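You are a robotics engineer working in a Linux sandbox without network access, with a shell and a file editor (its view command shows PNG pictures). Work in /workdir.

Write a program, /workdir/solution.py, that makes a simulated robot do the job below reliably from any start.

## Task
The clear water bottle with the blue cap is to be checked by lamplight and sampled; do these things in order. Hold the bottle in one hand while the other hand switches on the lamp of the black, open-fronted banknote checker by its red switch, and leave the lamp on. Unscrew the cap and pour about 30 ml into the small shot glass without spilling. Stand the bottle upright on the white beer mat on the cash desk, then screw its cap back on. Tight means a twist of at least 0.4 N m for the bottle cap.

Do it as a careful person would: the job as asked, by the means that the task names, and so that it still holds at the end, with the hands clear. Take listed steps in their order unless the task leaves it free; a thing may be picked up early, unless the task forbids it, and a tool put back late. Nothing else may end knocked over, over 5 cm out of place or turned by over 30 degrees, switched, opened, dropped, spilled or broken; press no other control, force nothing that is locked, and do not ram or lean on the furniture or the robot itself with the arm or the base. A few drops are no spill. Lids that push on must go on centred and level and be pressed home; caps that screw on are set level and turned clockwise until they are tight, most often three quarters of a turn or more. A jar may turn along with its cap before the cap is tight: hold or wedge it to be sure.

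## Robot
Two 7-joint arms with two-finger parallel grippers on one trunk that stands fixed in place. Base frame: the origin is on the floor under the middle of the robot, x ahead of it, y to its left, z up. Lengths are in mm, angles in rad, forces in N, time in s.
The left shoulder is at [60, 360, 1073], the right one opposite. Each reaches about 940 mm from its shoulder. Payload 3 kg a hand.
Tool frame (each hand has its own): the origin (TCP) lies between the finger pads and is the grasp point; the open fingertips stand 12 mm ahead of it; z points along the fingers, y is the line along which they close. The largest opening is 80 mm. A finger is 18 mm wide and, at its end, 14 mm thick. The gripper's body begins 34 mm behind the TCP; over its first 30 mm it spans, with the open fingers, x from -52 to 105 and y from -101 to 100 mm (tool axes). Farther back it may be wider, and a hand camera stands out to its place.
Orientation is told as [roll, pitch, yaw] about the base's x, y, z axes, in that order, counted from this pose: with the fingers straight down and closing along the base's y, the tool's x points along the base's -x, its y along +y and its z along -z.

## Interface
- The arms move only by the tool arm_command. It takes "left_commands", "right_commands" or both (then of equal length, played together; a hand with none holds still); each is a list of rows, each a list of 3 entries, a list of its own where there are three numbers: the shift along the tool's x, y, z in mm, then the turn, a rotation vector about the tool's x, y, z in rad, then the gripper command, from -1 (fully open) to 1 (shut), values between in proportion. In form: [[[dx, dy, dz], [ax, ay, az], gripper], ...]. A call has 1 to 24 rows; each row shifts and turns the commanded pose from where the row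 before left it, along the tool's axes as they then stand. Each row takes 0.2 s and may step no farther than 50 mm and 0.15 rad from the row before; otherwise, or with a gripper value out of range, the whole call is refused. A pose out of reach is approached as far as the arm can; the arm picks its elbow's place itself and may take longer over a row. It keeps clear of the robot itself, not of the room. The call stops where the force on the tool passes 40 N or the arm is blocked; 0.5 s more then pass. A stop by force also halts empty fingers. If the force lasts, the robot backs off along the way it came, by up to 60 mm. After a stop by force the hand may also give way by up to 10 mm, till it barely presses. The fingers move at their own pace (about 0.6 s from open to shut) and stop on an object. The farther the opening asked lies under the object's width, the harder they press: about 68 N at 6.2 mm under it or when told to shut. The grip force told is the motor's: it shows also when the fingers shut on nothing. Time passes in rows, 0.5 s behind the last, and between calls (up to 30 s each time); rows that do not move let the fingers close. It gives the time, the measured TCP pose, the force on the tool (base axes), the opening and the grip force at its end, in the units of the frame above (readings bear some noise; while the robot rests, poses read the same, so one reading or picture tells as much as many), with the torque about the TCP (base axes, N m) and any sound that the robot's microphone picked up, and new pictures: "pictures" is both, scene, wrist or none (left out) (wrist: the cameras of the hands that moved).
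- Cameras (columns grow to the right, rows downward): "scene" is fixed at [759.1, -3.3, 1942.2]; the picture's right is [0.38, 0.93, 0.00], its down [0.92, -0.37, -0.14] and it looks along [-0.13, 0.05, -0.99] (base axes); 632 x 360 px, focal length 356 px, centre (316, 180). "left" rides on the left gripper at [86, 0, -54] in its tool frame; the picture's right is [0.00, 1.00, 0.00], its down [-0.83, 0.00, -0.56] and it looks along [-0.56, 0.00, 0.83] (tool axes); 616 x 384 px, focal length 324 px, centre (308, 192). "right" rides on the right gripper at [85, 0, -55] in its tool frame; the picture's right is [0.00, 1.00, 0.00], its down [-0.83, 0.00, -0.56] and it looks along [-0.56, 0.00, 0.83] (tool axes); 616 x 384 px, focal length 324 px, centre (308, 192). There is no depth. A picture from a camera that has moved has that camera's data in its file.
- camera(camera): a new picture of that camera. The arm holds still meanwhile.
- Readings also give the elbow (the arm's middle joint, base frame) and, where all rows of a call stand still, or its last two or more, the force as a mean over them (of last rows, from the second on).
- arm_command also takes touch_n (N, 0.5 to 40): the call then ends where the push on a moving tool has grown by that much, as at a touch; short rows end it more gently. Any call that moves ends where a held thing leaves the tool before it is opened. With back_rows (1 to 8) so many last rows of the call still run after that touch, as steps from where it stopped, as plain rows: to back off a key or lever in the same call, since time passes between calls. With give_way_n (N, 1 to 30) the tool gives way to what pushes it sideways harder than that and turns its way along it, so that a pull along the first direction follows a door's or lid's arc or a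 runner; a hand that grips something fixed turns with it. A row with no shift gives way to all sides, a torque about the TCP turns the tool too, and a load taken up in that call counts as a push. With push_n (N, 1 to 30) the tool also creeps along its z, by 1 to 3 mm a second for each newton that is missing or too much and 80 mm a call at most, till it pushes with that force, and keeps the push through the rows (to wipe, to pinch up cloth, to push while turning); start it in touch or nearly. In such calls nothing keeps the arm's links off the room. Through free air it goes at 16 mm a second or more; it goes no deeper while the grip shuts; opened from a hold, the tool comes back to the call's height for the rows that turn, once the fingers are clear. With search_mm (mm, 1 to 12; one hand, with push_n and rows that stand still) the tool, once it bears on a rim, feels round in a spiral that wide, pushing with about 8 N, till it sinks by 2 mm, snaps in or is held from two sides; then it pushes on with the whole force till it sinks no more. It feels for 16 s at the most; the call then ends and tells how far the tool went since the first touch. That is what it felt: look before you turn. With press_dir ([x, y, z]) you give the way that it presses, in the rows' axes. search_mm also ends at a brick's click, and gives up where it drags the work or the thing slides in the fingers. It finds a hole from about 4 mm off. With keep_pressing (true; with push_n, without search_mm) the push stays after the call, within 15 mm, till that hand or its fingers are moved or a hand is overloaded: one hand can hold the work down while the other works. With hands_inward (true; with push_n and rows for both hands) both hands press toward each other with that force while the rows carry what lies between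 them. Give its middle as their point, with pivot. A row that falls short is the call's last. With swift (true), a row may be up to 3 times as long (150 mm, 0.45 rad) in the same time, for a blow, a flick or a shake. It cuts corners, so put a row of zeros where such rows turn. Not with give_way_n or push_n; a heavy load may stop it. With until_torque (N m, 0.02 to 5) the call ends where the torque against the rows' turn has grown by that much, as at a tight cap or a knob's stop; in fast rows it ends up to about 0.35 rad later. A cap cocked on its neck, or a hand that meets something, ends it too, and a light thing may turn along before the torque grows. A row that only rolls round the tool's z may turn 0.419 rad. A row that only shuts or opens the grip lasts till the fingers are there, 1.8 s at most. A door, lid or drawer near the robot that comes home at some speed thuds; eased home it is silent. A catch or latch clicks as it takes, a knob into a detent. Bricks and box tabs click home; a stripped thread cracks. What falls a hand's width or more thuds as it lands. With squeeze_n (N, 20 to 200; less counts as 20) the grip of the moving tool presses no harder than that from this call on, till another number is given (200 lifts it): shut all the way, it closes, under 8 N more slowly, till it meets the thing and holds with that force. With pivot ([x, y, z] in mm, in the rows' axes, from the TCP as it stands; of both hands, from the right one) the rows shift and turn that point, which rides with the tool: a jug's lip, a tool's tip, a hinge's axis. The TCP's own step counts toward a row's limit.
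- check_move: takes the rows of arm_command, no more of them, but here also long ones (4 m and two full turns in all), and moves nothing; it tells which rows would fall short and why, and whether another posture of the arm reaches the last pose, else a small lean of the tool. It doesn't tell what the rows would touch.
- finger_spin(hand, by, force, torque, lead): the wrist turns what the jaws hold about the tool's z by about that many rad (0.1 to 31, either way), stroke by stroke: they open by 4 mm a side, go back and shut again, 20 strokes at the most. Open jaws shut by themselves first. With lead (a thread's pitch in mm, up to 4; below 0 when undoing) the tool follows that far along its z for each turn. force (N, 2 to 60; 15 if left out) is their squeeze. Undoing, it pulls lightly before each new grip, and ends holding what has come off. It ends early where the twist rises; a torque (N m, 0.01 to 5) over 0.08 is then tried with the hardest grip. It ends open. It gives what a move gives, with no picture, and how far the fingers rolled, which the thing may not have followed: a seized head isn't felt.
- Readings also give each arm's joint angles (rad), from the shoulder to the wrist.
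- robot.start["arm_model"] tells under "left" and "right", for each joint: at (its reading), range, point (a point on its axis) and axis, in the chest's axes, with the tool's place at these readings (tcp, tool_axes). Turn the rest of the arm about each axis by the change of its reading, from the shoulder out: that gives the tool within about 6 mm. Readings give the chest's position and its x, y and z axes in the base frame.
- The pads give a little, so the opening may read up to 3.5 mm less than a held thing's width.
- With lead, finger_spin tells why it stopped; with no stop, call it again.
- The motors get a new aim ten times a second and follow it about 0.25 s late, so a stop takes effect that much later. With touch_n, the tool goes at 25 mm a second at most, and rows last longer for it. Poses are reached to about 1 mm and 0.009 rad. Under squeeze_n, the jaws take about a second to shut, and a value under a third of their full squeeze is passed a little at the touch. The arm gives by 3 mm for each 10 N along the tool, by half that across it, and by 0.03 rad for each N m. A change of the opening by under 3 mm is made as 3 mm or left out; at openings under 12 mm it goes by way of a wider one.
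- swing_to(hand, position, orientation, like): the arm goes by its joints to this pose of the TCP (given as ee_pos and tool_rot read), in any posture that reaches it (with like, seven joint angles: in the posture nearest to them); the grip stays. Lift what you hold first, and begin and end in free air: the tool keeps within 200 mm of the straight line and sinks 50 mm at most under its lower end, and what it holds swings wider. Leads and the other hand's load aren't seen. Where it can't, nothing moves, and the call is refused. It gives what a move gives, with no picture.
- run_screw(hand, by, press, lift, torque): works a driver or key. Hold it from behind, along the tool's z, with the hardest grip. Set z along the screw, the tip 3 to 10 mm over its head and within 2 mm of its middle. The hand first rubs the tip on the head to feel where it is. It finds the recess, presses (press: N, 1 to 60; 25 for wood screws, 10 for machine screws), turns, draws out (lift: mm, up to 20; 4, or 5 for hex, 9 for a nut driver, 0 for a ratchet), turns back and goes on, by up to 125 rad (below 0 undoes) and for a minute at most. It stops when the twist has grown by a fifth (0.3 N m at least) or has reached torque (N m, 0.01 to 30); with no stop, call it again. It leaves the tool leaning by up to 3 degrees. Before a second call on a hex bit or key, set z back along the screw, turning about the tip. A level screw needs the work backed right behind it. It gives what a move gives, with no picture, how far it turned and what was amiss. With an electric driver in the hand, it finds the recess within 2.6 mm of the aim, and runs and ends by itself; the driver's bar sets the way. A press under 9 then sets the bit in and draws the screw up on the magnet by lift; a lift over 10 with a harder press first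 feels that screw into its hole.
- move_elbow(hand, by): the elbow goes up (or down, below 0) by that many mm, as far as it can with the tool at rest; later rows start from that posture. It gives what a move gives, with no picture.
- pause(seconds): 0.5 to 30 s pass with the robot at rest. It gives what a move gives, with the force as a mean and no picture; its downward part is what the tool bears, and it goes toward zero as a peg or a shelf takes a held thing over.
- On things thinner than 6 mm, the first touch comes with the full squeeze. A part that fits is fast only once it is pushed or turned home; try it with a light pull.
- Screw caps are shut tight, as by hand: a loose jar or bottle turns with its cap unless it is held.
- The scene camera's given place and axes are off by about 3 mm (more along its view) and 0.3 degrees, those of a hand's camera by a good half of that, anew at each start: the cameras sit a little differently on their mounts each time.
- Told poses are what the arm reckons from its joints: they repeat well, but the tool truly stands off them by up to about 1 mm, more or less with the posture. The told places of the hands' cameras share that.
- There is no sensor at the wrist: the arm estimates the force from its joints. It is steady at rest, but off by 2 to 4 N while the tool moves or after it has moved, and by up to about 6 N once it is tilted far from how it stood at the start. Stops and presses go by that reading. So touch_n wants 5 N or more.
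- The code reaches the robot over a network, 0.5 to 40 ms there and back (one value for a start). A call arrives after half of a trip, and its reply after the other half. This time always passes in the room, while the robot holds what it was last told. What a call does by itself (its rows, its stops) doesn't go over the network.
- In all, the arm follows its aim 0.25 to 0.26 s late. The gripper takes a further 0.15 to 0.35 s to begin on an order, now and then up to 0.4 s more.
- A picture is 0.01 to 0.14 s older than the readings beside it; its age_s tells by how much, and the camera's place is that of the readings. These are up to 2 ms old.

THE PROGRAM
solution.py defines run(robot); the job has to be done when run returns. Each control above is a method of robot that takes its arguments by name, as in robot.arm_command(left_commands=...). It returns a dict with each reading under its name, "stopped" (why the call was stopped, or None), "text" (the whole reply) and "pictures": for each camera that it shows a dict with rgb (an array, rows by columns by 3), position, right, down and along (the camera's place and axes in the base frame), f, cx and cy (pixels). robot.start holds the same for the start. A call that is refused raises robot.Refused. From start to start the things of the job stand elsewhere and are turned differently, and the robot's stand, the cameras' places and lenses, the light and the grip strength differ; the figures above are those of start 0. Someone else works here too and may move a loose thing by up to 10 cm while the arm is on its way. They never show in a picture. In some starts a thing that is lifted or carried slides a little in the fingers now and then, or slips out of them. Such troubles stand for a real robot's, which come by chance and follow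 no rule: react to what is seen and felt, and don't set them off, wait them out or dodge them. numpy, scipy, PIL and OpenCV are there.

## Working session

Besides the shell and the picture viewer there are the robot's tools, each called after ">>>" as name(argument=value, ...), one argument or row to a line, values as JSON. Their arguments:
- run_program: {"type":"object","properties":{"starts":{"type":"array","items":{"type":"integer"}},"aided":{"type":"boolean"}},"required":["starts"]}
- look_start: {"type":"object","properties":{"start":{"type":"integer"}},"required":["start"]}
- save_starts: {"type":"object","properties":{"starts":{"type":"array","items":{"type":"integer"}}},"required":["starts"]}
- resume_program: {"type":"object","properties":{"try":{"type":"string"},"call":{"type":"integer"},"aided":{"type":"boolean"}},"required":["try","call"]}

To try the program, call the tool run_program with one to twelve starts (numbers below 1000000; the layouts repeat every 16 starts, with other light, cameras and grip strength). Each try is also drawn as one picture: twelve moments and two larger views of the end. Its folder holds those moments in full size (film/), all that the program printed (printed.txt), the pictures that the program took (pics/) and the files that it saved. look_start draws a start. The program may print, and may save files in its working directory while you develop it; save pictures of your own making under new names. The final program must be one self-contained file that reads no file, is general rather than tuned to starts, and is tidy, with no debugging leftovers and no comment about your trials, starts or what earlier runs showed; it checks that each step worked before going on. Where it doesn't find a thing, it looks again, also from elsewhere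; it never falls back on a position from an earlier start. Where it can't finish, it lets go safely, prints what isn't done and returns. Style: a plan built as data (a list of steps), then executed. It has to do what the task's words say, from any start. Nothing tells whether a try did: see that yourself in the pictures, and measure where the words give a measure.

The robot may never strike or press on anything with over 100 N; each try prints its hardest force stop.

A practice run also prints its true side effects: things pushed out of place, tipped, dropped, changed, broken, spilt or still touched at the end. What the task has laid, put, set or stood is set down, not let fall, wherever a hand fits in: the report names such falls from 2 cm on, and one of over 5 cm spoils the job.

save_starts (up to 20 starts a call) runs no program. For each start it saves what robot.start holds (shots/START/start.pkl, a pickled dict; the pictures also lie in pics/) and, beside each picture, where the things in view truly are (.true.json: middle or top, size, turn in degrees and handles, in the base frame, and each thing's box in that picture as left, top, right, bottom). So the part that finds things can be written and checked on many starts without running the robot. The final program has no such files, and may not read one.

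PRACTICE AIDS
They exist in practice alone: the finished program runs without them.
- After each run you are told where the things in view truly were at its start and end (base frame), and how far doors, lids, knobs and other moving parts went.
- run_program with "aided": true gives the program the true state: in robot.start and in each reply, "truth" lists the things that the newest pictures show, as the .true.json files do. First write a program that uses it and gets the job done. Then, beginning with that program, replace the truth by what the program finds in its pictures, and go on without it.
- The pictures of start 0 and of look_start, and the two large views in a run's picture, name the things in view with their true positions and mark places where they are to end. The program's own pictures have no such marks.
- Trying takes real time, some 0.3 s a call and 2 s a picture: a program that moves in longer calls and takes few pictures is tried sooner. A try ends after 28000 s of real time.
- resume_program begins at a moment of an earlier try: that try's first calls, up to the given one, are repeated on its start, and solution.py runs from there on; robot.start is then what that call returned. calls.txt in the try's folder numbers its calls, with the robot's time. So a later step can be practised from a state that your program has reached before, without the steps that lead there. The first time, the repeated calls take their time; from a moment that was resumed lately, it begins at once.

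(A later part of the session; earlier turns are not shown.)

>>> run_program(
  starts=[2,7,11,13],
  aided=true,
)

```text
start 2: the program ran to its end; ended at 169 s after 196 calls; force stops 0; side effects: none; picture: runs/011_start2/film.png
truly, at the start (base frame, mm): water bottle middle [787.0, 295.0, 1019.0], turned 116.0 degrees; note checker power switch middle [959.0, -100.0, 1021.0], turned to -25.0 degrees (shut -25.0, open 25.0); shot glass middle [636.0, -69.0, 930.0], turned 87.0 degrees; beer mat middle [610.0, 66.0, 901.0], turned 77.0 degrees; bottle cap middle [787.0, 295.0, 1132.0], turned 116.0 degrees; card terminal clear key middle [717.0, -201.0, 939.0], slid to -0.0 (shut 0.0, open 3.0); card terminal 0 key middle [717.0, -230.0, 939.0], slid to -0.0 (shut 0.0, open 3.0); card terminal OK key middle [717.0, -259.0, 939.0], slid to -0.0 (shut 0.0, open 3.0); card terminal 7 key middle [744.0, -201.0, 939.0], slid to -0.0 (shut 0.0, open 3.0); card terminal 8 key middle [744.0, -230.0, 939.0], slid to -0.0 (shut 0.0, open 3.0); payment card middle [610.0, -270.0, 900.0], turned -90.0 degrees; card terminal 9 key middle [744.0, -259.0, 939.0], slid to -0.0 (shut 0.0, open 3.0); card terminal 4 key middle [771.0, -201.0, 939.0], slid to -0.0 (shut 0.0, open 3.0); card terminal 5 key middle [771.0, -230.0, 939.0], slid to -0.0 (shut 0.0, open 3.0); ink pad middle [620.0, 280.0, 906.0], turned -90.0 degrees; till coffee key middle [800.0, -420.0, 1085.0], slid to -0.0 (shut 0.0, open 3.0)
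truly, at the end (base frame, mm): water bottle middle [610.0, 61.0, 1021.0], turned 61.0 degrees; note checker power switch middle [960.0, -100.0, 1033.0], turned to 24.9 degrees (shut -25.0, open 25.0); shot glass middle [636.0, -69.0, 930.0], turned 87.0 degrees; beer mat middle [610.0, 66.0, 901.0], turned 77.0 degrees; bottle cap middle [610.0, 61.0, 1134.0], turned 82.0 degrees; ink pad middle [620.0, 280.0, 906.0], turned -90.0 degrees; banknote without a foil stripe middle [750.0, 150.0, 900.0], its own corners [[709.0, 211.0, 900.0], [723.0, 82.0, 900.0], [791.0, 89.0, 900.0], [777.0, 218.0, 900.0]], 100% lying open; coin counter crank middle [847.0, 175.0, 945.0], turned to -0.0 degrees (shut 0.0, open 360.0); payment card middle [610.0, -270.0, 900.0], turned -90.0 degrees; banknote middle [770.0, -10.0, 900.0], its own corners [[742.0, 58.0, 900.0], [730.0, -72.0, 900.0], [798.0, -78.0, 901.0], [810.0, 52.0, 900.0]], 100% lying open; card terminal clear key middle [717.0, -201.0, 939.0], slid to -0.0 (shut 0.0, open 3.0); card terminal 0 key middle [717.0, -230.0, 939.0], slid to -0.0 (shut 0.0, open 3.0); card terminal OK key middle [717.0, -259.0, 939.0], slid to -0.0 (shut 0.0, open 3.0); rubber stamp middle [740.0, 450.0, 939.0], turned 90.0 degrees; card terminal 7 key middle [744.0, -201.0, 939.0], slid to -0.0 (shut 0.0, open 3.0); card terminal 8 key middle [744.0, -230.0, 939.0], slid to -0.0 (shut 0.0, open 3.0)
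truly, parts that move: note checker power switch turns from -25 (shut) to 25 (open) degrees: -25 at the start, -25 to 24.9 on the way, 24.9 at the end; card terminal clear key slides from 0 (shut) to 3 (open) mm: -0 at the start, -0 to -0 on the way, -0 at the end; card terminal 0 key slides from 0 (shut) to 3 (open) mm: -0 at the start, -0 to -0 on the way, -0 at the end; card terminal OK key slides from 0 (shut) to 3 (open) mm: -0 at the start, -0 to -0 on the way, -0 at the end; card terminal 7 key slides from 0 (shut) to 3 (open) mm: -0 at the start, -0 to -0 on the way, -0 at the end; card terminal 8 key slides from 0 (shut) to 3 (open) mm: -0 at the start, -0 to -0 on the way, -0 at the end; card terminal 9 key slides from 0 (shut) to 3 (open) mm: -0 at the start, -0 to -0 on the way, -0 at the end; card terminal 4 key slides from 0 (shut) to 3 (open) mm: -0 at the start, -0 to -0 on the way, -0 at the end
clear the hands: the left hand fell short of its aim
Done.

start 7: the program ran to its end; ended at 134 s after 145 calls; force stops 0; side effects: water bottle is still touched; water bottle/cap is still touched; picture: runs/011_start7/film.png
truly, at the start (base frame, mm): water bottle middle [793.0, 172.0, 1019.0], turned 3.0 degrees; note checker power switch middle [959.0, -200.0, 1021.0], turned to -25.0 degrees (shut -25.0, open 25.0); shot glass middle [693.0, -236.0, 930.0], turned 152.0 degrees; beer mat middle [605.0, -76.0, 901.0], turned 121.0 degrees; bottle cap middle [793.0, 172.0, 1132.0], turned 3.0 degrees; one-unit coin middle [600.0, 265.0, 901.0], turned -107.0 degrees; card terminal clear key middle [717.0, -301.0, 939.0], slid to -0.0 (shut 0.0, open 3.0); ink pad middle [620.0, 180.0, 906.0], turned -90.0 degrees
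truly, at the end (base frame, mm): water bottle middle [605.0, -79.0, 1021.0], turned -38.0 degrees; note checker power switch middle [959.0, -200.0, 1033.0], turned to 24.9 degrees (shut -25.0, open 25.0); shot glass middle [693.0, -236.0, 930.0], turned 152.0 degrees; beer mat middle [605.0, -76.0, 901.0], turned 121.0 degrees; bottle cap middle [603.0, -76.0, 1160.0], turned -60.0 degrees; banknote middle [770.0, -110.0, 900.0], its own corners [[742.0, -42.0, 900.0], [730.0, -172.0, 900.0], [798.0, -178.0, 901.0], [810.0, -48.0, 900.0]], 100% lying open; banknote without a foil stripe middle [750.0, 50.0, 900.0], its own corners [[709.0, 111.0, 900.0], [723.0, -18.0, 900.0], [791.0, -11.0, 900.0], [777.0, 118.0, 900.0]], 100% lying open; card terminal clear key middle [717.0, -301.0, 939.0], slid to -0.0 (shut 0.0, open 3.0); ink pad middle [620.0, 180.0, 906.0], turned -90.0 degrees; card terminal 7 key middle [744.0, -301.0, 939.0], slid to -0.0 (shut 0.0, open 3.0); card terminal 0 key middle [717.0, -330.0, 939.0], slid to -0.0 (shut 0.0, open 3.0); coin counter crank middle [847.0, 75.0, 945.0], turned to -0.0 degrees (shut 0.0, open 360.0); card terminal 4 key middle [771.0, -301.0, 939.0], slid to -0.0 (shut 0.0, open 3.0); card terminal 8 key middle [744.0, -330.0, 939.0], slid to -0.0 (shut 0.0, open 3.0); card terminal 1 key middle [798.0, -301.0, 939.0], slid to -0.0 (shut 0.0, open 3.0); card terminal 5 key middle [771.0, -330.0, 939.0], slid to -0.0 (shut 0.0, open 3.0)
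truly, parts that move: note checker power switch turns from -25 (shut) to 25 (open) degrees: -25 at the start, -25 to 24.9 on the way, 24.9 at the end; card terminal clear key slides from 0 (shut) to 3 (open) mm: -0 at the start, -0 to -0 on the way, -0 at the end; label printer print key slides from 0 (shut) to 3 (open) mm: -0 at the start, -0 to -0 on the way, -0 at the end; coin counter crank turns from 0 (shut) to 360 (open) degrees: -0 at the start, -0 to -0 on the way, -0 at the end; token drawer slides from 0 (shut) to 336 (open) mm: 0 at the start, 0 to 0 on the way, 0 at the end; card terminal 1 key slides from 0 (shut) to 3 (open) mm: -0 at the start, -0 to -0 on the way, -0 at the end; card terminal 4 key slides from 0 (shut) to 3 (open) mm: -0 at the start, -0 to -0 on the way, -0 at the end; card terminal 2 key slides from 0 (shut) to 3 (open) mm: -0 at the start, -0 to -0 on the way, -0 at the end
screw the cap on: arm_command was refused: the rows must be a list of 1 to 24 entries
screw the cap on: the right hand fell short of its aim
Not done: screw the cap on; clear the hands

start 11: the program ran to its end; ended at 190 s after 194 calls; force stops 0; side effects: none; picture: runs/011_start11/film.png
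truly, at the start (base frame, mm): water bottle middle [804.0, 274.0, 1019.0], turned -179.0 degrees; note checker power switch middle [959.0, -100.0, 1021.0], turned to -25.0 degrees (shut -25.0, open 25.0); shot glass middle [622.0, -56.0, 930.0], turned 142.0 degrees; beer mat middle [569.0, 162.0, 901.0], turned -97.0 degrees; bottle cap middle [804.0, 274.0, 1132.0], turned -179.0 degrees; ink pad middle [620.0, 280.0, 906.0], turned -90.0 degrees; one-unit coin middle [600.0, 365.0, 901.0], turned -107.0 degrees; one-unit coin middle [600.0, 400.0, 901.0], turned -60.0 degrees; brass token middle [640.0, 400.0, 901.0], turned -88.0 degrees; two-unit coin middle [600.0, 435.0, 901.0], turned 15.0 degrees; brass token middle [640.0, 435.0, 901.0], turned 59.0 degrees; card terminal clear key middle [717.0, -201.0, 939.0], slid to -0.0 (shut 0.0, open 3.0); two-unit coin middle [600.0, 470.0, 901.0], turned 170.0 degrees; card terminal 0 key middle [717.0, -230.0, 939.0], slid to -0.0 (shut 0.0, open 3.0); half-unit coin middle [640.0, 470.0, 901.0], turned 31.0 degrees; card terminal 7 key middle [744.0, -201.0, 939.0], slid to -0.0 (shut 0.0, open 3.0)
truly, at the end (base frame, mm): water bottle middle [571.0, 164.0, 1021.0], turned 133.0 degrees; note checker power switch middle [960.0, -100.0, 1033.0], turned to 24.9 degrees (shut -25.0, open 25.0); shot glass middle [622.0, -56.0, 930.0], turned 142.0 degrees; beer mat middle [569.0, 162.0, 901.0], turned -97.0 degrees; bottle cap middle [571.0, 164.0, 1134.0], turned 151.0 degrees; ink pad middle [620.0, 280.0, 906.0], turned -90.0 degrees; banknote without a foil stripe middle [750.0, 150.0, 900.0], its own corners [[709.0, 211.0, 900.0], [723.0, 82.0, 900.0], [791.0, 89.0, 900.0], [777.0, 218.0, 900.0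]], 100% lying open; payment card middle [610.0, -270.0, 900.0], turned -90.0 degrees; coin counter crank middle [847.0, 175.0, 945.0], turned to -0.0 degrees (shut 0.0, open 360.0); card terminal clear key middle [717.0, -201.0, 939.0], slid to -0.0 (shut 0.0, open 3.0); card terminal 0 key middle [717.0, -230.0, 939.0], slid to -0.0 (shut 0.0, open 3.0); card terminal OK key middle [717.0, -259.0, 939.0], slid to -0.0 (shut 0.0, open 3.0); card terminal 7 key middle [744.0, -201.0, 939.0], slid to -0.0 (shut 0.0, open 3.0); card terminal 8 key middle [744.0, -230.0, 939.0], slid to -0.0 (shut 0.0, open 3.0); till coffee key middle [800.0, -420.0, 1085.0], slid to -0.0 (shut 0.0, open 3.0); card terminal 9 key middle [744.0, -259.0, 939.0], slid to -0.0 (shut 0.0, open 3.0)
truly, parts that move: note checker power switch turns from -25 (shut) to 25 (open) degrees: -25 at the start, -25 to 24.9 on the way, 24.9 at the end; card terminal clear key slides from 0 (shut) to 3 (open) mm: -0 at the start, -0 to -0 on the way, -0 at the end; card terminal 0 key slides from 0 (shut) to 3 (open) mm: -0 at the start, -0 to -0 on the way, -0 at the end; card terminal 7 key slides from 0 (shut) to 3 (open) mm: -0 at the start, -0 to -0 on the way, -0 at the end; label printer print key slides from 0 (shut) to 3 (open) mm: -0 at the start, -0 to -0 on the way, -0 at the end; card terminal OK key slides from 0 (shut) to 3 (open) mm: -0 at the start, -0 to -0 on the way, -0 at the end; card terminal 8 key slides from 0 (shut) to 3 (open) mm: -0 at the start, -0 to -0 on the way, -0 at the end; coin counter crank turns from 0 (shut) to 360 (open) degrees: -0 at the start, -0 to -0 on the way, -0 at the end
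clear the hands: the left hand fell short of its aim
Done.

start 13: the program ran to its end; ended at 184 s after 190 calls; force stops 0; side effects: none; picture: runs/011_start13/film.png
truly, at the start (base frame, mm): water bottle middle [730.0, 203.0, 1019.0], turned 32.0 degrees; note checker power switch middle [959.0, -200.0, 1021.0], turned to -25.0 degrees (shut -25.0, open 25.0); shot glass middle [564.0, -216.0, 930.0], turned 127.0 degrees; beer mat middle [670.0, -204.0, 901.0], turned 95.0 degrees; bottle cap middle [730.0, 203.0, 1132.0], turned 32.0 degrees; ink pad middle [620.0, 180.0, 906.0], turned -90.0 degrees; one-unit coin middle [600.0, 265.0, 901.0], turned -107.0 degrees; one-unit coin middle [600.0, 300.0, 901.0], turned -60.0 degrees; brass token middle [640.0, 300.0, 901.0], turned -88.0 degrees; two-unit coin middle [600.0, 335.0, 901.0], turned 15.0 degrees; brass token middle [640.0, 335.0, 901.0], turned 59.0 degrees; two-unit coin middle [600.0, 370.0, 901.0], turned 170.0 degrees; card terminal clear key middle [717.0, -301.0, 939.0], slid to -0.0 (shut 0.0, open 3.0); half-unit coin middle [640.0, 370.0, 901.0], turned 31.0 degrees; card terminal 0 key middle [717.0, -330.0, 939.0], slid to -0.0 (shut 0.0, open 3.0)
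truly, at the end (base frame, mm): water bottle middle [668.0, -205.0, 1021.0], turned -15.0 degrees; note checker power switch middle [959.0, -200.0, 1033.0], turned to 24.9 degrees (shut -25.0, open 25.0); shot glass middle [564.0, -216.0, 930.0], turned 127.0 degrees; beer mat middle [670.0, -204.0, 901.0], turned 95.0 degrees; bottle cap middle [668.0, -205.0, 1134.0], turned -22.0 degrees; banknote middle [770.0, -110.0, 900.0], its own corners [[742.0, -42.0, 900.0], [730.0, -172.0, 900.0], [798.0, -178.0, 901.0], [810.0, -48.0, 900.0]], 100% lying open; card terminal clear key middle [717.0, -301.0, 939.0], slid to -0.0 (shut 0.0, open 3.0); banknote without a foil stripe middle [750.0, 50.0, 900.0], its own corners [[709.0, 111.0, 900.0], [723.0, -18.0, 900.0], [791.0, -11.0, 900.0], [777.0, 118.0, 900.0]], 100% lying open; card terminal 7 key middle [744.0, -301.0, 939.0], slid to -0.0 (shut 0.0, open 3.0); card terminal 4 key middle [771.0, -301.0, 939.0], slid to -0.0 (shut 0.0, open 3.0); coin counter crank middle [847.0, 75.0, 945.0], turned to -0.0 degrees (shut 0.0, open 360.0); card terminal 0 key middle [717.0, -330.0, 939.0], slid to -0.0 (shut 0.0, open 3.0); card terminal 1 key middle [798.0, -301.0, 939.0], slid to -0.0 (shut 0.0, open 3.0); card terminal 8 key middle [744.0, -330.0, 939.0], slid to -0.0 (shut 0.0, open 3.0); card terminal 5 key middle [771.0, -330.0, 939.0], slid to -0.0 (shut 0.0, open 3.0); card terminal 2 key middle [798.0, -330.0, 939.0], slid to -0.0 (shut 0.0, open 3.0)
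truly, parts that move: note checker power switch turns from -25 (shut) to 25 (open) degrees: -25 at the start, -25 to 24.9 on the way, 24.9 at the end; card terminal clear key slides from 0 (shut) to 3 (open) mm: -0 at the start, -0 to -0 on the way, -0 at the end; card terminal 0 key slides from 0 (shut) to 3 (open) mm: -0 at the start, -0 to -0 on the way, -0 at the end; label printer print key slides from 0 (shut) to 3 (open) mm: -0 at the start, -0 to -0 on the way, -0 at the end; coin counter crank turns from 0 (shut) to 360 (open) degrees: -0 at the start, -0 to -0 on the way, -0 at the end; token drawer slides from 0 (shut) to 336 (open) mm: 0 at the start, 0 to 0 on the way, 0 at the end; card terminal 1 key slides from 0 (shut) to 3 (open) mm: -0 at the start, -0 to -0 on the way, -0 at the end; card terminal 4 key slides from 0 (shut) to 3 (open) mm: -0 at the start, -0 to -0 on the way, -0 at the end
clear the hands: the left hand fell short of its aim
Done.
```

```bash
cd /workdir && ls && wc -l p0_head.py p1_vision.py p2_arm.py p3_job.py dev.py && cat p0_head.py p1_vision.py
```

```text
__pycache__
build.sh
dev.py
dv.py
e1.py
e2.py
e3.py
e4.py
e5.py
e6.py
e7.py
kin.py
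lib.py
mont.py
p0_head.py
p1_vision.py
p2_arm.py
p3_job.py
pics
runs
shots
solution.py
start0
t1.py
t2.py
t3.py
t4.py
t5.py
t6.py
tv1.py
tv2.py
tv3.py
tv4.py
tv5.py
tv6.py
v
vis.py
x1.py
x2.py
   80 p0_head.py
  158 p1_vision.py
  151 p2_arm.py
  352 p3_job.py
   62 dev.py
  803 total
"""Check a water bottle by lamplight, pour a 30 ml sample, and stand it on the mat with its cap tight.

The left hand holds the bottle throughout. The right hand works the lamp's switch and the cap, and its
camera watches the shot glass fill. Lengths are in mm, angles in degrees, places in the base frame.
"""
from collections import namedtuple

import cv2
import numpy as np
from scipy.spatial.transform import Rotation

UP = np.array([0.0, 0.0, 1.0])
LEVEL = np.eye(3)[:2]
DESK = 900.0
DESK_FRONT, DESK_BACK = 520.0, 900.0

# The bottle: radii, and heights over its base.
BOTTLE_R, CAP_R = 34.0, 16.2
BAND_H, GRASP_H, RING_H, CAP_H, MOUTH_H = 113.0, 118.0, 221.0, 232.0, 238.0

# The shot glass, outside and inside; the mat; the lamp's lever.
GLASS_H, RIM_R = 60.0, 22.3
FLOOR_H, FLOOR_R, BRIM_R = 9.0, 15.0, 21.2
MAT_R, MAT_H = 48.0, 2.0
LEVER_Z = DESK + 124.5

SAMPLE_ML = 30.0
TIGHT_NM = 0.8


class Trouble(Exception):
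    """A step did not go as planned."""


# ---------------------------------------------------------------- geometry

def unit(v):
    return np.asarray(v, float) / np.linalg.norm(v)


def heading(azimuth):
    return np.array([np.cos(np.radians(azimuth)), np.sin(np.radians(azimuth)), 0.0])


def azimuth_of(v):
    return float(np.degrees(np.arctan2(v[1], v[0])))


def at_height(p, z):
    return np.array([p[0], p[1], z], float)


def gap(a, b):
    """The distance between two places, seen from above."""
    return float(np.hypot(a[0] - b[0], a[1] - b[1]))


def turn(axis, degrees):
    return Rotation.from_rotvec(unit(axis) * np.radians(degrees)).as_matrix()


def turn_between(a, b):
    """The rotation vector, in the axes of a, that leads from axes a to axes b."""
    return Rotation.from_matrix(a.T @ b).as_rotvec()


def meeting_point(rays):
    """The point nearest to some rays, each given by two of its points."""
    across = [np.eye(3) - np.outer(unit(b - a), unit(b - a)) for a, b in rays]
    return np.linalg.solve(sum(across), sum(m @ a for m, (a, _) in zip(across, rays)))


def inner_radius(height):
    return FLOOR_R + (BRIM_R - FLOOR_R) * (height - FLOOR_H) / (GLASS_H - FLOOR_H)


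def millilitres(height):
    """What the shot glass holds when the water stands this high over the desk."""
    r = inner_radius(height)
    return np.pi / 3 * (height - FLOOR_H) * (FLOOR_R ** 2 + FLOOR_R * r + r ** 2) / 1000


# ---------------------------------------------------------------- seeing

# A round mark by which a thing is found: the tone that it shows, its radius, the width of its line (none
# for the edge of a solid patch), how many degrees of it show on either side of its nearest point, the
# heights of its near and far halves, and the least score that counts as a sighting.
Mark = namedtuple("Mark", "tone radius line arc heights least")
MAT = Mark("white", MAT_R, 0, 175, (0, 0), 0.6)
RIM = Mark("pale", RIM_R, 2.0, 175, (0, 0), 0.6)
BAND = Mark("blue", BOTTLE_R, 6.0, 65, (0, 0), 0.4)
RING = Mark("blue", 15.2, 2.8, 85, (0, 0), 0.5)
SHUT_CAP = Mark("blue", CAP_R, 0, 175, (-12, 7), 0.68)
LOOSE_CAP = Mark("blue", CAP_R, 0, 175, (-7.5, 7), 0.6)


class View:
    """A picture with its camera, and the tones that pick out the things of the job."""

    def __init__(self, picture):
        self.position = np.asarray(picture["position"], float)
        self.axes = np.array([picture["right"], picture["down"], picture["along"]], float)
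        self.f = float(picture["f"])
        self.centre = np.array([picture["cx"], picture["cy"]], float) - 0.5
        self.rgb = cv2.GaussianBlur(np.asarray(picture["rgb"], np.float32), (0, 0), 0.6)
        self.log = np.log(self.rgb + 8)
        r, g, b = cv2.split(self.log)
        pale = np.minimum(np.minimum(r, g), b)
        blue = (g - r > 0.0) & (b - r > 0.3) & (b - g > 0.08)
        # Each tone: a measure in units of a clear contrast, and where the colour is truly that.
        self.tones = {"white": (pale / 0.8, pale > 4.3), "pale": (pale / 0.3, pale > 3.0),
                      "blue": ((b - 1.5 * r) / 0.8, cv2.dilate(blue.astype(np.uint8), np.ones((3, 3))))}
        self.blue = blue
        self.red = (r - g > 1.0) & (r - b > 1.0) & (r > 3.9)
        self.violet = (b - g > 0.5) & (b - r > 0.2) & (b > 4.8)

    def project(self, points):
        q = (np.asarray(points, float) - self.position) @ self.axes.T
        return self.centre + self.f * q[..., :2] / np.maximum(q[..., 2:], 1e-3)

    def on_level(self, pixel, z):
        """Where a pixel's ray meets the height z."""
        ray = np.append((np.asarray(pixel) - self.centre) / self.f, 1) @ self.axes
        return self.position + ray * (z - self.position[2]) / min(ray[2], -1e-3)

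    def pixel_size(self, place):
        return max((place - self.position) @ self.axes[2], 50) / self.f

    def sample(self, image, points):
        return at_pixels(image, self.project(points))


def at_pixels(image, uv):
    """An image's values at a table of pixels; NaN outside the picture."""
    return cv2.remap(image.astype(np.float32, copy=False), uv.astype(np.float32), None,
                     cv2.INTER_LINEAR, borderValue=(np.nan,) * 4)


def patches(mask):
    """The pixels (column, row) of each patch of a mask that the picture's edge does not cut."""
    count, labels, stats, _ = cv2.connectedComponentsWithStats(mask.astype(np.uint8))
    return [np.argwhere(labels == k)[:, ::-1].astype(np.float32)
            for k, (x, y, w, h, area) in enumerate(stats)
            if k and area >= 12 and x and y and x + w < mask.shape[1] and y + h < mask.shape[0]]


def is_solid(pixels):
    return len(pixels) > 0.8 * cv2.contourArea(cv2.convexHull(pixels))


def mark_scores(view, mark, centres, axis):
    """For each of some centres, the share of a mark's outline that shows there."""
    toward = np.cross(axis, np.cross(view.position - centres, axis))
    toward = (toward / (np.linalg.norm(toward, axis=1, keepdims=True) + 1e-9))[:, None]
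    aside = np.cross(axis, toward)
    angles = np.radians(np.linspace(-mark.arc, mark.arc, 36))[:, None]
    cos, sin = np.cos(angles), np.sin(angles)
    points = centres[:, None] + mark.radius * (cos * toward + sin * aside) + np.where(cos > 0, *mark.heights) * axis
    uv = view.project(points)
    along = view.project(points + cos * aside - sin * toward) - uv
    outward = along[..., ::-1] * [-1, 1] / (np.linalg.norm(along, axis=2, keepdims=True) + 1e-9)
    outward *= np.sign((view.position - centres) @ axis)[:, None, None] * max(
        1.5, (mark.line / 2 + 1.1) / view.pixel_size(centres.mean(axis=0)))
    measure, true_colour = view.tones[mark.tone]
    inner, outer = at_pixels(measure, uv - outward), at_pixels(measure, uv + outward)
    contrast = at_pixels(measure, uv) - np.maximum(inner, outer) if mark.line else inner - outer
    coloured = at_pixels(true_colour, uv if mark.line else uv - outward)
    return np.nan_to_num(np.tanh(contrast).clip(-0.3) * (0.3 + 0.7 * coloured)).mean(axis=1)


def find_mark(view, mark, guess, reach, axis=UP, plane=LEVEL):
    """The centre of a mark, in a plane through a guess and within reach of it; None if it does not show."""
    def grid(middle, half_width, step):
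        steps = np.arange(-half_width, half_width + step / 2, step)
        return middle + np.stack(np.meshgrid(steps, steps), axis=-1).reshape(-1, 2) @ plane

    centres = grid(guess, reach, 1.0 if reach < 50 else 2.0)
    centres = centres[(centres[:, 0] > DESK_FRONT) & (centres[:, 0] < DESK_BACK)]
    scores = np.concatenate([mark_scores(view, mark, part, axis)
                             for part in np.array_split(centres, len(centres) // 5000 + 1)])
    centres = grid(centres[np.argmax(scores)], 3, 0.25)
    scores = mark_scores(view, mark, centres, axis)
    view.score = scores.max()
    if scores.max() < mark.least:
        return None
    return np.average(centres, axis=0, weights=(scores - 0.93 * scores.max()).clip(0))


def find_on_desk(view, mark, height, near=None, reach=130):
    """Where a thing stands that shows a mark at a height: near a place, or anywhere on the desk."""
    if near is None:
        near, reach = (700, 50), 450
    found = find_mark(view, mark, at_height(near, DESK + height), reach)
    return None if found is None else at_height(found, DESK)


def find_bottle(view, *where):
    return find_on_desk(view, SHUT_CAP, CAP_H, *where)


def find_glass(view, *where):
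    return find_on_desk(view, RIM, GLASS_H, *where)


def find_mat(view, *where):
    return find_on_desk(view, MAT, MAT_H, *where)


def find_lever(view):
    """The middle of the lamp's lever: the solid red patch of its size that lies on black."""
    found = []
    for pixels in patches(view.red):
        place = view.on_level(pixels.mean(axis=0), LEVER_Z)
        area = len(pixels) * view.pixel_size(place) ** 2
        if 800 < place[0] < 1100 and abs(place[1]) < 350 and 300 < area < 2000 and is_solid(pixels):
            x0, y0 = np.maximum(pixels.min(axis=0) - 4, 0).astype(int)
            x1, y1 = (pixels.max(axis=0) + 5).astype(int)
            found.append((np.percentile(view.rgb[y0:y1, x0:x1].max(axis=2), 20), place))
    darkness, place = min(found, key=lambda f: f[0], default=(255, None))
    return place if darkness < 60 else None


def lamp_glows(view, lever):
    """Whether violet light shows along the checker's head, to the left of its lever."""
    y, z = np.meshgrid(np.arange(10, 140, 2), np.arange(-48, 22, 1))
    return np.nansum(view.sample(view.violet, lever + np.stack([np.full(y.shape, 12), y, z], axis=-1))) > 60


def water_in_glass(view, empty, glass):
    """The millilitres in the glass: water changes the look of the far wall as high up as it stands."""
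    heights = np.arange(FLOOR_H, GLASS_H - 6, 0.25)
    away = azimuth_of(glass - view.position)
    arc = np.array([heading(away + a) for a in np.linspace(-50, 50, 31)])
    wall = glass + heights[:, None, None] * UP + inner_radius(heights)[:, None, None] * arc
    exposure = np.median(view.log - empty.log, axis=(0, 1))
    change = np.abs(view.sample(view.log, wall) - empty.sample(empty.log, wall) - exposure).max(axis=2)
    wet = (change > 0.2).mean(axis=1)
    return millilitres(heights[np.argmax(np.append(0, np.cumsum(wet - 0.5)[:-1]))])
```

```bash
cd /workdir && cat p2_arm.py p3_job.py
```

```text
# ---------------------------------------------------------------- moving

FINGERS_DOWN = np.diag([-1.0, 1.0, -1.0])
CAMERA_PLACE, CAMERA_LEAN = np.array([86.0, 0.0, -54.0]), 34.2
ROW_S, MAX_ROWS = 0.2, 24


def tool_axes(azimuth, dip=90.0, camera_up=False):
    """The tool's axes with the fingers pointing at an azimuth and dipped below the level."""
    c, s = np.cos(np.radians(dip)), np.sin(np.radians(dip))
    z = c * heading(azimuth) - s * UP
    x = (s * heading(azimuth) + c * UP) * (1 if camera_up else -1)
    return np.column_stack([x, np.cross(z, x), z])


def viewing_pose(target, azimuth, dip, distance):
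    """The tool's pose in which its camera looks at a target."""
    axes = tool_axes(azimuth, dip + CAMERA_LEAN)
    return target - distance * tool_axes(azimuth, dip)[:, 2] - axes @ CAMERA_PLACE, axes


def roll_pitch_yaw(axes):
    m = axes @ FINGERS_DOWN
    level = np.hypot(m[0, 0], m[1, 0])
    if level < 1e-6:
        return [0.0, float(np.arctan2(-m[2, 0], level)), float(np.arctan2(-m[0, 1], m[1, 1]))]
    return [float(a) for a in np.arctan2([m[2, 1], -m[2, 0], m[1, 0]], [m[2, 2], level, m[0, 0]])]


class Link:
    """The robot, with its latest readings."""

    def __init__(self, robot):
        self.robot, self.readings = robot, robot.start

    def call(self, control, **arguments):
        try:
            self.readings = getattr(self.robot, control)(**arguments)
        except self.robot.Refused as refusal:
            raise Trouble(f"{control} was refused: {refusal}") from None
        return self.readings["stopped"]

    def look(self, camera):
        return View(self.robot.camera(camera=camera)["pictures"][camera])

    def wait(self, seconds):
        self.call("pause", seconds=seconds)


class Arm:
    """One arm. It keeps the commanded pose (place, axes) and turns paths in the base frame into rows."""

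    def __init__(self, link, side):
        self.link, self.side, self.jaws = link, side, -1.0
        self.place, self.axes = self.pose()

    def read(self, name):
        return np.array(self.link.readings[f"{self.side}_{name}"], float)

    def pose(self):
        return self.read("ee_pos"), Rotation.from_euler("xyz", self.read("tool_rot")).as_matrix() @ FINGERS_DOWN

    def look(self):
        return self.link.look(self.side)

    def call(self, control, **arguments):
        """A control that leaves the tool at a pose of its own making."""
        stopped = self.link.call(control, **arguments)
        self.place, self.axes = self.pose()
        return stopped

    def follow(self, poses, **options):
        """One row to each pose. With options that feel for something, the reason for a stop is returned."""
        rows = []
        for place, axes in poses:
            rows.append([(self.axes.T @ (place - self.place)).tolist(),
                         turn_between(self.axes, axes).tolist(), self.jaws])
            self.place, self.axes = np.array(place, float), axes
        aim, aim_axes = self.place, self.axes
        stopped = self.call("arm_command", **{f"{self.side}_commands": rows}, **options)
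        if options.keys() & {"touch_n", "push_n", "until_torque"}:
            return stopped
        if stopped:
            raise Trouble(f"the {self.side} hand was stopped: {stopped}")
        if np.linalg.norm(self.place - aim) > 8 or np.linalg.norm(turn_between(self.axes, aim_axes)) > 0.06:
            raise Trouble(f"the {self.side} hand fell short of its aim")
        self.place, self.axes = aim, aim_axes
        return None

    def glide(self, path, seconds, **options):
        """Follow path(0..1), starting and ending gently."""
        s = np.linspace(0, 1, int(np.clip(np.ceil(seconds / ROW_S), 2, MAX_ROWS)) + 1)[1:]
        return self.follow([path(k) for k in s * s * (3 - 2 * s)], **options)

    def move(self, place, axes=None, speed=140.0, spin=25.0, **options):
        """Go straight to a pose, at a mean speed in mm and degrees a second."""
        axes = self.axes if axes is None else axes
        self.place, self.axes = origin, start = self.pose()
        shift = np.asarray(place, float) - origin
        twist = turn_between(start, axes)
        seconds = max(np.linalg.norm(shift) / speed, np.degrees(np.linalg.norm(twist)) / spin)
        legs = int(seconds / (ROW_S * MAX_ROWS)) + 1
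        for leg in range(legs):
            def path(k):
                part = (leg + k) / legs
                return origin + part * shift, start @ Rotation.from_rotvec(part * twist).as_matrix()
            stopped = self.glide(path, seconds / legs, **options)
            if stopped:
                return stopped
        return None

    def settle(self, place, axes=None, **options):
        """Move, and make up for what the arm is still off by."""
        self.move(place, axes, **options)
        for _ in range(2):
            if np.linalg.norm(self.pose()[0] - place) > 0.8:
                self.move(place)

    def rise(self, z, **options):
        if self.place[2] < z - 1:
            self.move(at_height(self.place, z), **options)

    def roll(self, degrees, advance=0.0, step=18.0, **options):
        """Turn about the fingers' axis, clockwise as the hand sees it, going forward along that axis."""
        count = int(np.ceil(abs(degrees) / step))
        parts = np.arange(1, count + 1) / max(count, 1)
        poses = [(self.place + k * advance * self.axes[:, 2], self.axes @ turn(UP, k * degrees)) for k in parts]
        return self.follow(poses, **options) if poses else None

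    def roll_to(self, wrist, **options):
        """Roll until the last joint reads this many degrees."""
        return self.roll(wrist - np.degrees(self.read("joint angles")[6]), **options)

    def swing(self, place, axes, like):
        stopped = self.call("swing_to", hand=self.side, position=np.asarray(place, float).tolist(),
                            orientation=roll_pitch_yaw(axes), like=list(like))
        if stopped:
            raise Trouble(f"the {self.side} arm was stopped in its swing: {stopped}")

    def open(self, width=80.0):
        self.jaws = 1 - width / 40
        self.follow([(self.place, self.axes)])

    def shut(self, force):
        self.jaws = 1.0
        self.follow([(self.place, self.axes)], squeeze_n=force)

    def holds(self, width):
        return self.jaws > 0 and abs(self.read("width") - width) < 4.5


# ---------------------------------------------------------------- the job

LEFT_SHOULDER = np.array([60.0, 360.0, 1073.0])
RIGHT_HOME = np.array([480.0, -200.0, 1280.0])
LOOKOUTS = ((RIGHT_HOME, 15), ((480, -20, 1300), 30), ((560, -260, 1260), 45), ((440, -60, 1330), -10))

# Postures for swing_to: a level left hand, a right hand pointing down, and a right hand at the switch
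# with its wrist held high over the glass.
SIDEWAYS = (-0.3, 0.55, 0.5, 2.0, 1.8, 1.0, 0.6)
DOWNWARD = (0.1, -0.1, 0.2, 1.7, 0.0, 1.6, 0.2)
REACHING = (0.4, 1.0, -0.3, 1.0, 0.8, 0.45, -0.5)

# The last joint's readings between which the right hand turns the cap.
WOUND, UNWOUND = 100.0, -190.0

GRIP_POINT = np.array([0.0, 0.0, 3.0])
CARRY_AZIMUTH, POUR_AZIMUTH = -85.0, -105.0
LOW, HIGH = DESK + 24, DESK + GLASS_H + 18
DRY_TILT, LAST_TILT = 66.0, 100.0


class Job:
    """What is known of the desk, and the steps that work on it."""

    def __init__(self, robot):
        self.link = Link(robot)
        self.left, self.right = Arm(self.link, "left"), Arm(self.link, "right")
        self.first_views = [View(robot.start["pictures"][c]) for c in ("right", "left", "scene")]
        self.bottle = self.glass = self.mat = self.lever = None
        self.neck = None        # the middle of the neck's ring, in the left tool's frame
        self.tilt = 0.0
        self.capped = True
        self.empty_glass = None
        self.poured = 0.0

    # ---- looking

    def seek(self, what, find, views=()):
        """Where a thing is: in the given views, as the cameras stand, or from one lookout after another."""
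        def fresh_views():
            yield from views
            yield from (self.link.look(camera) for camera in ("right", "left", "scene"))
            for place, azimuth in LOOKOUTS:
                self.right.rise(RIGHT_HOME[2] - 80)
                self.right.swing(place, tool_axes(azimuth), DOWNWARD)
                yield from (self.link.look(camera) for camera in ("right", "scene"))

        for view in fresh_views():
            place = find(view)
            if place is not None:
                return place
        raise Trouble(f"the {what} is not to be seen")

    def survey(self):
        self.bottle = self.seek("bottle", find_bottle, self.first_views)
        self.glass = self.seek("shot glass", find_glass, self.first_views)
        self.mat = self.seek("beer mat", find_mat, self.first_views)
        self.lever = self.seek("lamp's switch", find_lever, self.first_views)

    # ---- the bottle in the left hand

    def on_bottle(self, height):
        """The point of the held bottle's axis at a height over its base, and that axis."""
        place, axes = self.left.pose()
        axis = axes @ unit(self.neck - GRIP_POINT)
        return place + axes @ self.neck + (height - RING_H) * axis, axis

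    def note_neck(self, ring):
        place, axes = self.left.pose()
        self.neck = axes.T @ (ring - place)

    def hand_pose(self, point, height, azimuth=CARRY_AZIMUTH, tilt=0.0):
        """The left tool's pose that puts the bottle's axis, at a height over its base, on a point."""
        axis = unit(self.neck - GRIP_POINT)
        lean = turn([0, 1, 0], np.degrees(np.arctan2(axis[2], axis[0])))
        axes = turn(np.cross(UP, heading(POUR_AZIMUTH)), tilt) @ tool_axes(azimuth, 0, camera_up=True) @ lean
        return point - axes @ (self.neck + (height - RING_H) * axis), axes

    def grasp_pose(self, back, z=DESK + GRASP_H):
        """The left tool's pose some way before the standing bottle, coming from the desk's free side."""
        azimuth = azimuth_of(self.bottle - LEFT_SHOULDER) - np.interp(self.bottle[0], [650, 730], [40, 30])
        axes = tool_axes(max(azimuth, CARRY_AZIMUTH), 0, camera_up=True)
        return at_height(self.bottle, z) - back * axes[:, 2], axes

    def hold_bottle(self):
        """Pick the bottle up, unless it is in the hand."""
        if self.left.holds(2 * BOTTLE_R):
            return
        self.left.open()
        if self.left.place[2] < DESK + 380:
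            self.left.move(self.left.place - 90 * self.left.axes[:, 2])
            self.left.rise(DESK + 420)
        if self.neck is not None:
            self.bottle = self.seek("bottle", find_bottle)
        self.neck = GRIP_POINT + [RING_H - GRASP_H, 0, 0]
        self.left.swing(*self.grasp_pose(120, DESK + 430), SIDEWAYS)
        for _ in range(3):
            self.left.move(*self.grasp_pose(120, DESK + 290))
            before, self.bottle = self.bottle, find_bottle(self.left.look(), self.bottle)
            if self.bottle is None or gap(before, self.bottle) < 15:
                break
        if self.bottle is None:
            raise Trouble("the bottle is not where it was")
        for back in (110, 70):
            self.left.move(*self.grasp_pose(back))
            self.bottle = find_on_desk(self.left.look(), BAND, BAND_H, self.bottle, 15)
            if self.bottle is None:
                raise Trouble("the bottle is not in front of the hand")
        self.left.move(*self.grasp_pose(GRIP_POINT[2]), speed=60)
        self.left.shut(60)
        if not self.left.holds(2 * BOTTLE_R):
            raise Trouble("the fingers did not shut on the bottle")
        self.left.move(self.left.place + (LOW - DESK) * UP, speed=30)

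    def carry(self, place, azimuth=CARRY_AZIMUTH):
        """Carry the upright bottle to above a place: low, by the desk's clear front, and over the glass."""
        base = self.on_bottle(0)[0]
        way = [base, at_height(place, LOW)]
        if base[0] > 700 and gap(base, place) > 60:
            way.insert(1, at_height((700, base[1]), LOW))
        passed = np.vstack([np.linspace(a, b, 40) for a, b in zip(way, way[1:])])
        z = HIGH if min(gap(p, self.glass) for p in passed) < BOTTLE_R + RIM_R + 25 else LOW
        held_at = azimuth_of(self.left.axes[:, 2])
        speed = 110 if self.capped else 70
        for k, stop in enumerate(way):
            if k or abs(z - base[2]) > 5:
                last = k == len(way) - 1
                self.left.move(*self.hand_pose(at_height(stop, z), 0, azimuth if last else held_at), speed=speed)
        self.bottle = at_height(place, DESK)

    # ---- the lamp

    def light_lamp(self):
        axes = tool_axes(20, 40)

        def finger_at(ahead, z):
            """The tool's place with its fingers' upper front edge so far past the lever's middle."""
            return at_height(self.lever + [ahead, 0, 0], z) - 15 * heading(20)

        before_lamp = finger_at(-100, LEVER_Z + 110)
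        self.right.swing(before_lamp, axes, REACHING)
        self.right.shut(40)
        self.carry(self.lever + [-210, 150, 0], -70)
        for extra in (0, 3, 6, 9):
            view = self.right.look()
            if lamp_glows(view, self.lever):
                break
            lever = find_lever(view)
            if lever is None:
                self.lever = self.seek("lamp's switch", find_lever)
                raise Trouble("the switch is not where it was")
            self.lever = lever
            self.right.move(finger_at(-48, LEVER_Z - 27), axes)
            self.right.move(finger_at(-5 + extra / 2, LEVER_Z - 27), speed=40)
            self.right.move(finger_at(-5 + extra / 2, LEVER_Z - 20), speed=20)
            self.right.move(finger_at(-8 + extra / 2, LEVER_Z - 2 + extra), speed=15, touch_n=12)
            self.right.move(finger_at(-48, LEVER_Z - 6), speed=50)
            self.right.move(before_lamp, axes)
        else:
            raise Trouble("the lamp does not light")
        self.right.move(RIGHT_HOME, tool_axes(20))

    # ---- the cap

    def sight_from_above(self, mark, guess, wrists):
        """The point that the right camera sees from two sides, so that its mount's error cancels."""
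        rays = []
        for wrist in wrists:
            self.right.roll_to(wrist)
            view = self.right.look()
            found = find_mark(view, mark, guess, 30)
            if found is None:
                raise Trouble("the top of the bottle is not to be seen")
            rays.append((view.position, found))
        return meeting_point(rays)

    def unscrew(self):
        spots = [np.array([600.0, y, DESK]) for y in sorted(range(-120, 121, 10), key=abs)]
        self.right.swing(RIGHT_HOME, tool_axes(30), DOWNWARD)
        self.carry(next(spot for spot in spots if gap(spot, self.glass) > 110))
        self.right.open(56)
        cap, axis = self.on_bottle(CAP_H)
        self.right.move(cap + 65 * UP)
        cap = self.sight_from_above(SHUT_CAP, cap, (WOUND - 180, WOUND))
        self.note_neck(cap + (RING_H - CAP_H) * axis)
        self.right.settle(cap + 30 * UP, tool_axes(azimuth_of(-self.right.axes[:, 0])))
        self.right.move(cap + 6 * UP, speed=30)
        self.right.shut(60)
        if not self.right.holds(2 * CAP_R):
            raise Trouble("the fingers did not shut on the cap")
        self.right.roll(-180, advance=-1.5, step=12)
        for _ in range(2):
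            self.right.call("finger_spin", hand="right", by=-12, force=30, lead=-3)
            if self.right.holds(2 * CAP_R):
                break
        self.right.shut(50)
        if self.right.move(self.right.place + 16 * UP, speed=20, touch_n=10) or not self.right.holds(2 * CAP_R):
            raise Trouble("the cap has not come off")
        self.capped = False
        self.right.move(cap + 55 * UP, speed=50)
        if find_mark(self.right.look(), RING, self.on_bottle(RING_H)[0], 20) is None:
            raise Trouble("the open neck is not to be seen")

    # ---- the sample

    def pouring_pose(self, tilt):
        """The mouth nears the glass as the bottle tilts, and stays as low as the bottle's heel allows."""
        t = np.radians(tilt)
        z = max(DESK + GLASS_H + 24, DESK + 16 + MOUTH_H * np.cos(t) + BOTTLE_R * np.sin(t))
        short = 110 * np.clip(1 - tilt / DRY_TILT, 0, 1)
        return self.hand_pose(at_height(self.glass, z) - short * heading(POUR_AZIMUTH), MOUTH_H, tilt=tilt)

    def tilt_to(self, tilt, seconds):
        start, self.tilt = self.tilt, tilt
        self.left.glide(lambda k: self.pouring_pose(start + k * (tilt - start)), seconds)

    def watching_pose(self, height):
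        """The right camera beside the glass, clear of the bottle, looking nearly level at a height over it."""
        return viewing_pose(self.glass + height * UP, np.interp(self.glass[0], [600, 650], [45, 27]), 4, 165)

    def pour(self):
        self.right.roll_to(10)
        self.right.move(at_height(RIGHT_HOME, self.right.place[2]))
        self.right.swing(RIGHT_HOME, tool_axes(30), DOWNWARD)
        self.right.move(*viewing_pose(self.glass + 40 * UP, 35, 45, 260))
        self.glass = self.seek("shot glass", lambda view: find_glass(view, self.glass))
        self.right.move(*self.watching_pose(135))
        self.carry(self.glass - 110 * heading(POUR_AZIMUTH))
        self.left.move(*self.pouring_pose(0), speed=40)
        self.tilt_to(35, 3)
        self.tilt_to(DRY_TILT, 4)
        view = self.right.look()
        ring, axis = self.on_bottle(RING_H)
        find_mark(view, RING, ring, 30, axis, np.array([heading(POUR_AZIMUTH), UP]))
        find_glass(view, self.glass, 20)
        self.right.move(*self.watching_pose(82))
        self.empty_glass = self.right.look()
        history = [(self.link.readings["clock"], 0.0)]
        while self.tilt < LAST_TILT:
            self.poured = water_in_glass(self.right.look(), self.empty_glass, self.glass)
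            history.append((self.link.readings["clock"], self.poured))
            (then, earlier), (now, _) = history[max(0, len(history) - 3)], history[-1]
            flow = (self.poured - earlier) / max(now - then, 0.5)
            if self.poured + 1.0 * flow > SAMPLE_ML - 1:
                break
            if flow < 2.5:
                self.tilt_to(self.tilt + (1.0 if self.poured < 0.5 else 0.4), 0.6)
            else:
                self.link.wait(0.5)
        self.tilt_to(self.tilt - 8, 1.0)
        self.link.wait(1.5)
        self.poured = water_in_glass(self.right.look(), self.empty_glass, self.glass)
        print(f"poured {self.poured:.1f} ml")
        self.tilt_to(45, 3)
        self.tilt_to(0, 3)

    # ---- the mat

    def stand_on_mat(self):
        self.right.rise(DESK + 300)
        self.right.move(*viewing_pose(self.mat, 40, 55, 400))
        self.mat = self.seek("beer mat", lambda view: find_mat(view, self.mat))
        self.right.move(RIGHT_HOME, tool_axes(30))
        self.carry(self.mat)
        self.left.settle(*self.hand_pose(at_height(self.mat, LOW), 0), speed=40)
        if not self.left.move(self.left.place - 32 * UP, speed=8, touch_n=5):
            raise Trouble("the bottle does not reach the mat")
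        self.left.open()
        self.neck = GRIP_POINT + [RING_H - GRASP_H, 0, 0]
        self.left.move(*self.hand_pose(self.mat + MAT_H * UP, 0), speed=30)
        self.left.shut(60)
        if not self.left.holds(2 * BOTTLE_R):
            raise Trouble("the bottle does not stand between the fingers")

    def screw_on(self):
        foot = self.mat + MAT_H * UP
        self.right.move(foot + (RING_H + 55) * UP)
        ring = self.sight_from_above(RING, foot + RING_H * UP, (UNWOUND + 180, UNWOUND))
        place, axes = self.right.pose()
        cap = find_mark(self.right.look(), LOOSE_CAP, place + 6 * axes[:, 2], 15, -axes[:, 2])
        self.right.settle(at_height(ring, foot[2] + MOUTH_H + 19), tool_axes(azimuth_of(-axes[:, 0])), speed=30)
        self.right.follow([(self.right.place, self.right.axes)] * 5, push_n=6, search_mm=4)
        self.right.roll_to(WOUND, step=12, push_n=5, until_torque=0.25)
        for _ in range(3):
            self.right.open(44)
            self.right.roll_to(WOUND - 130)
            self.right.shut(200)
            self.right.look()
            self.right.roll(120, step=5, until_torque=TIGHT_NM)
            self.right.look()
        self.right.open(56)
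        self.right.move(ring + 55 * UP, speed=50)
        self.capped = True
        self.sight_from_above(SHUT_CAP, foot + CAP_H * UP, (WOUND - 180, WOUND))

    def clear_hands(self):
        self.right.move(RIGHT_HOME)
        self.left.open()
        self.left.move(self.left.place - 110 * self.left.axes[:, 2], speed=80)
        self.left.rise(DESK + 330)

    # ---- when something goes wrong

    def steady(self):
        """Bring the bottle upright."""
        if self.tilt and self.left.holds(2 * BOTTLE_R):
            self.tilt_to(0, 4.8)

    def let_go(self):
        pass


# ---------------------------------------------------------------- the plan

Step = namedtuple("Step", "name do needs")

PLAN = [
    Step("find the bottle, the glass, the mat and the switch", Job.survey, ()),
    Step("hold the bottle and switch on the lamp", Job.light_lamp, (Job.hold_bottle,)),
    Step("unscrew the cap", Job.unscrew, (Job.hold_bottle,)),
    Step("pour the sample", Job.pour, (Job.hold_bottle,)),
    Step("stand the bottle on the mat", Job.stand_on_mat, (Job.hold_bottle,)),
    Step("screw the cap on", Job.screw_on, ()),
    Step("clear the hands", Job.clear_hands, ()),
]
ATTEMPTS = 3


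def carry_out(job, step):
    """Try a step until it has worked, and tell whether it has."""
    for _ in range(ATTEMPTS):
        try:
            job.steady()
            for need in step.needs:
                need(job)
            step.do(job)
            return True
        except Trouble as trouble:
            print(f"{step.name}: {trouble}")
    return False


def run(robot):
    job = Job(robot)
    for index, step in enumerate(PLAN):
        if not carry_out(job, step):
            job.let_go()
            print("Not done: " + "; ".join(rest.name for rest in PLAN[index:]))
            return
    print("Done.")
```

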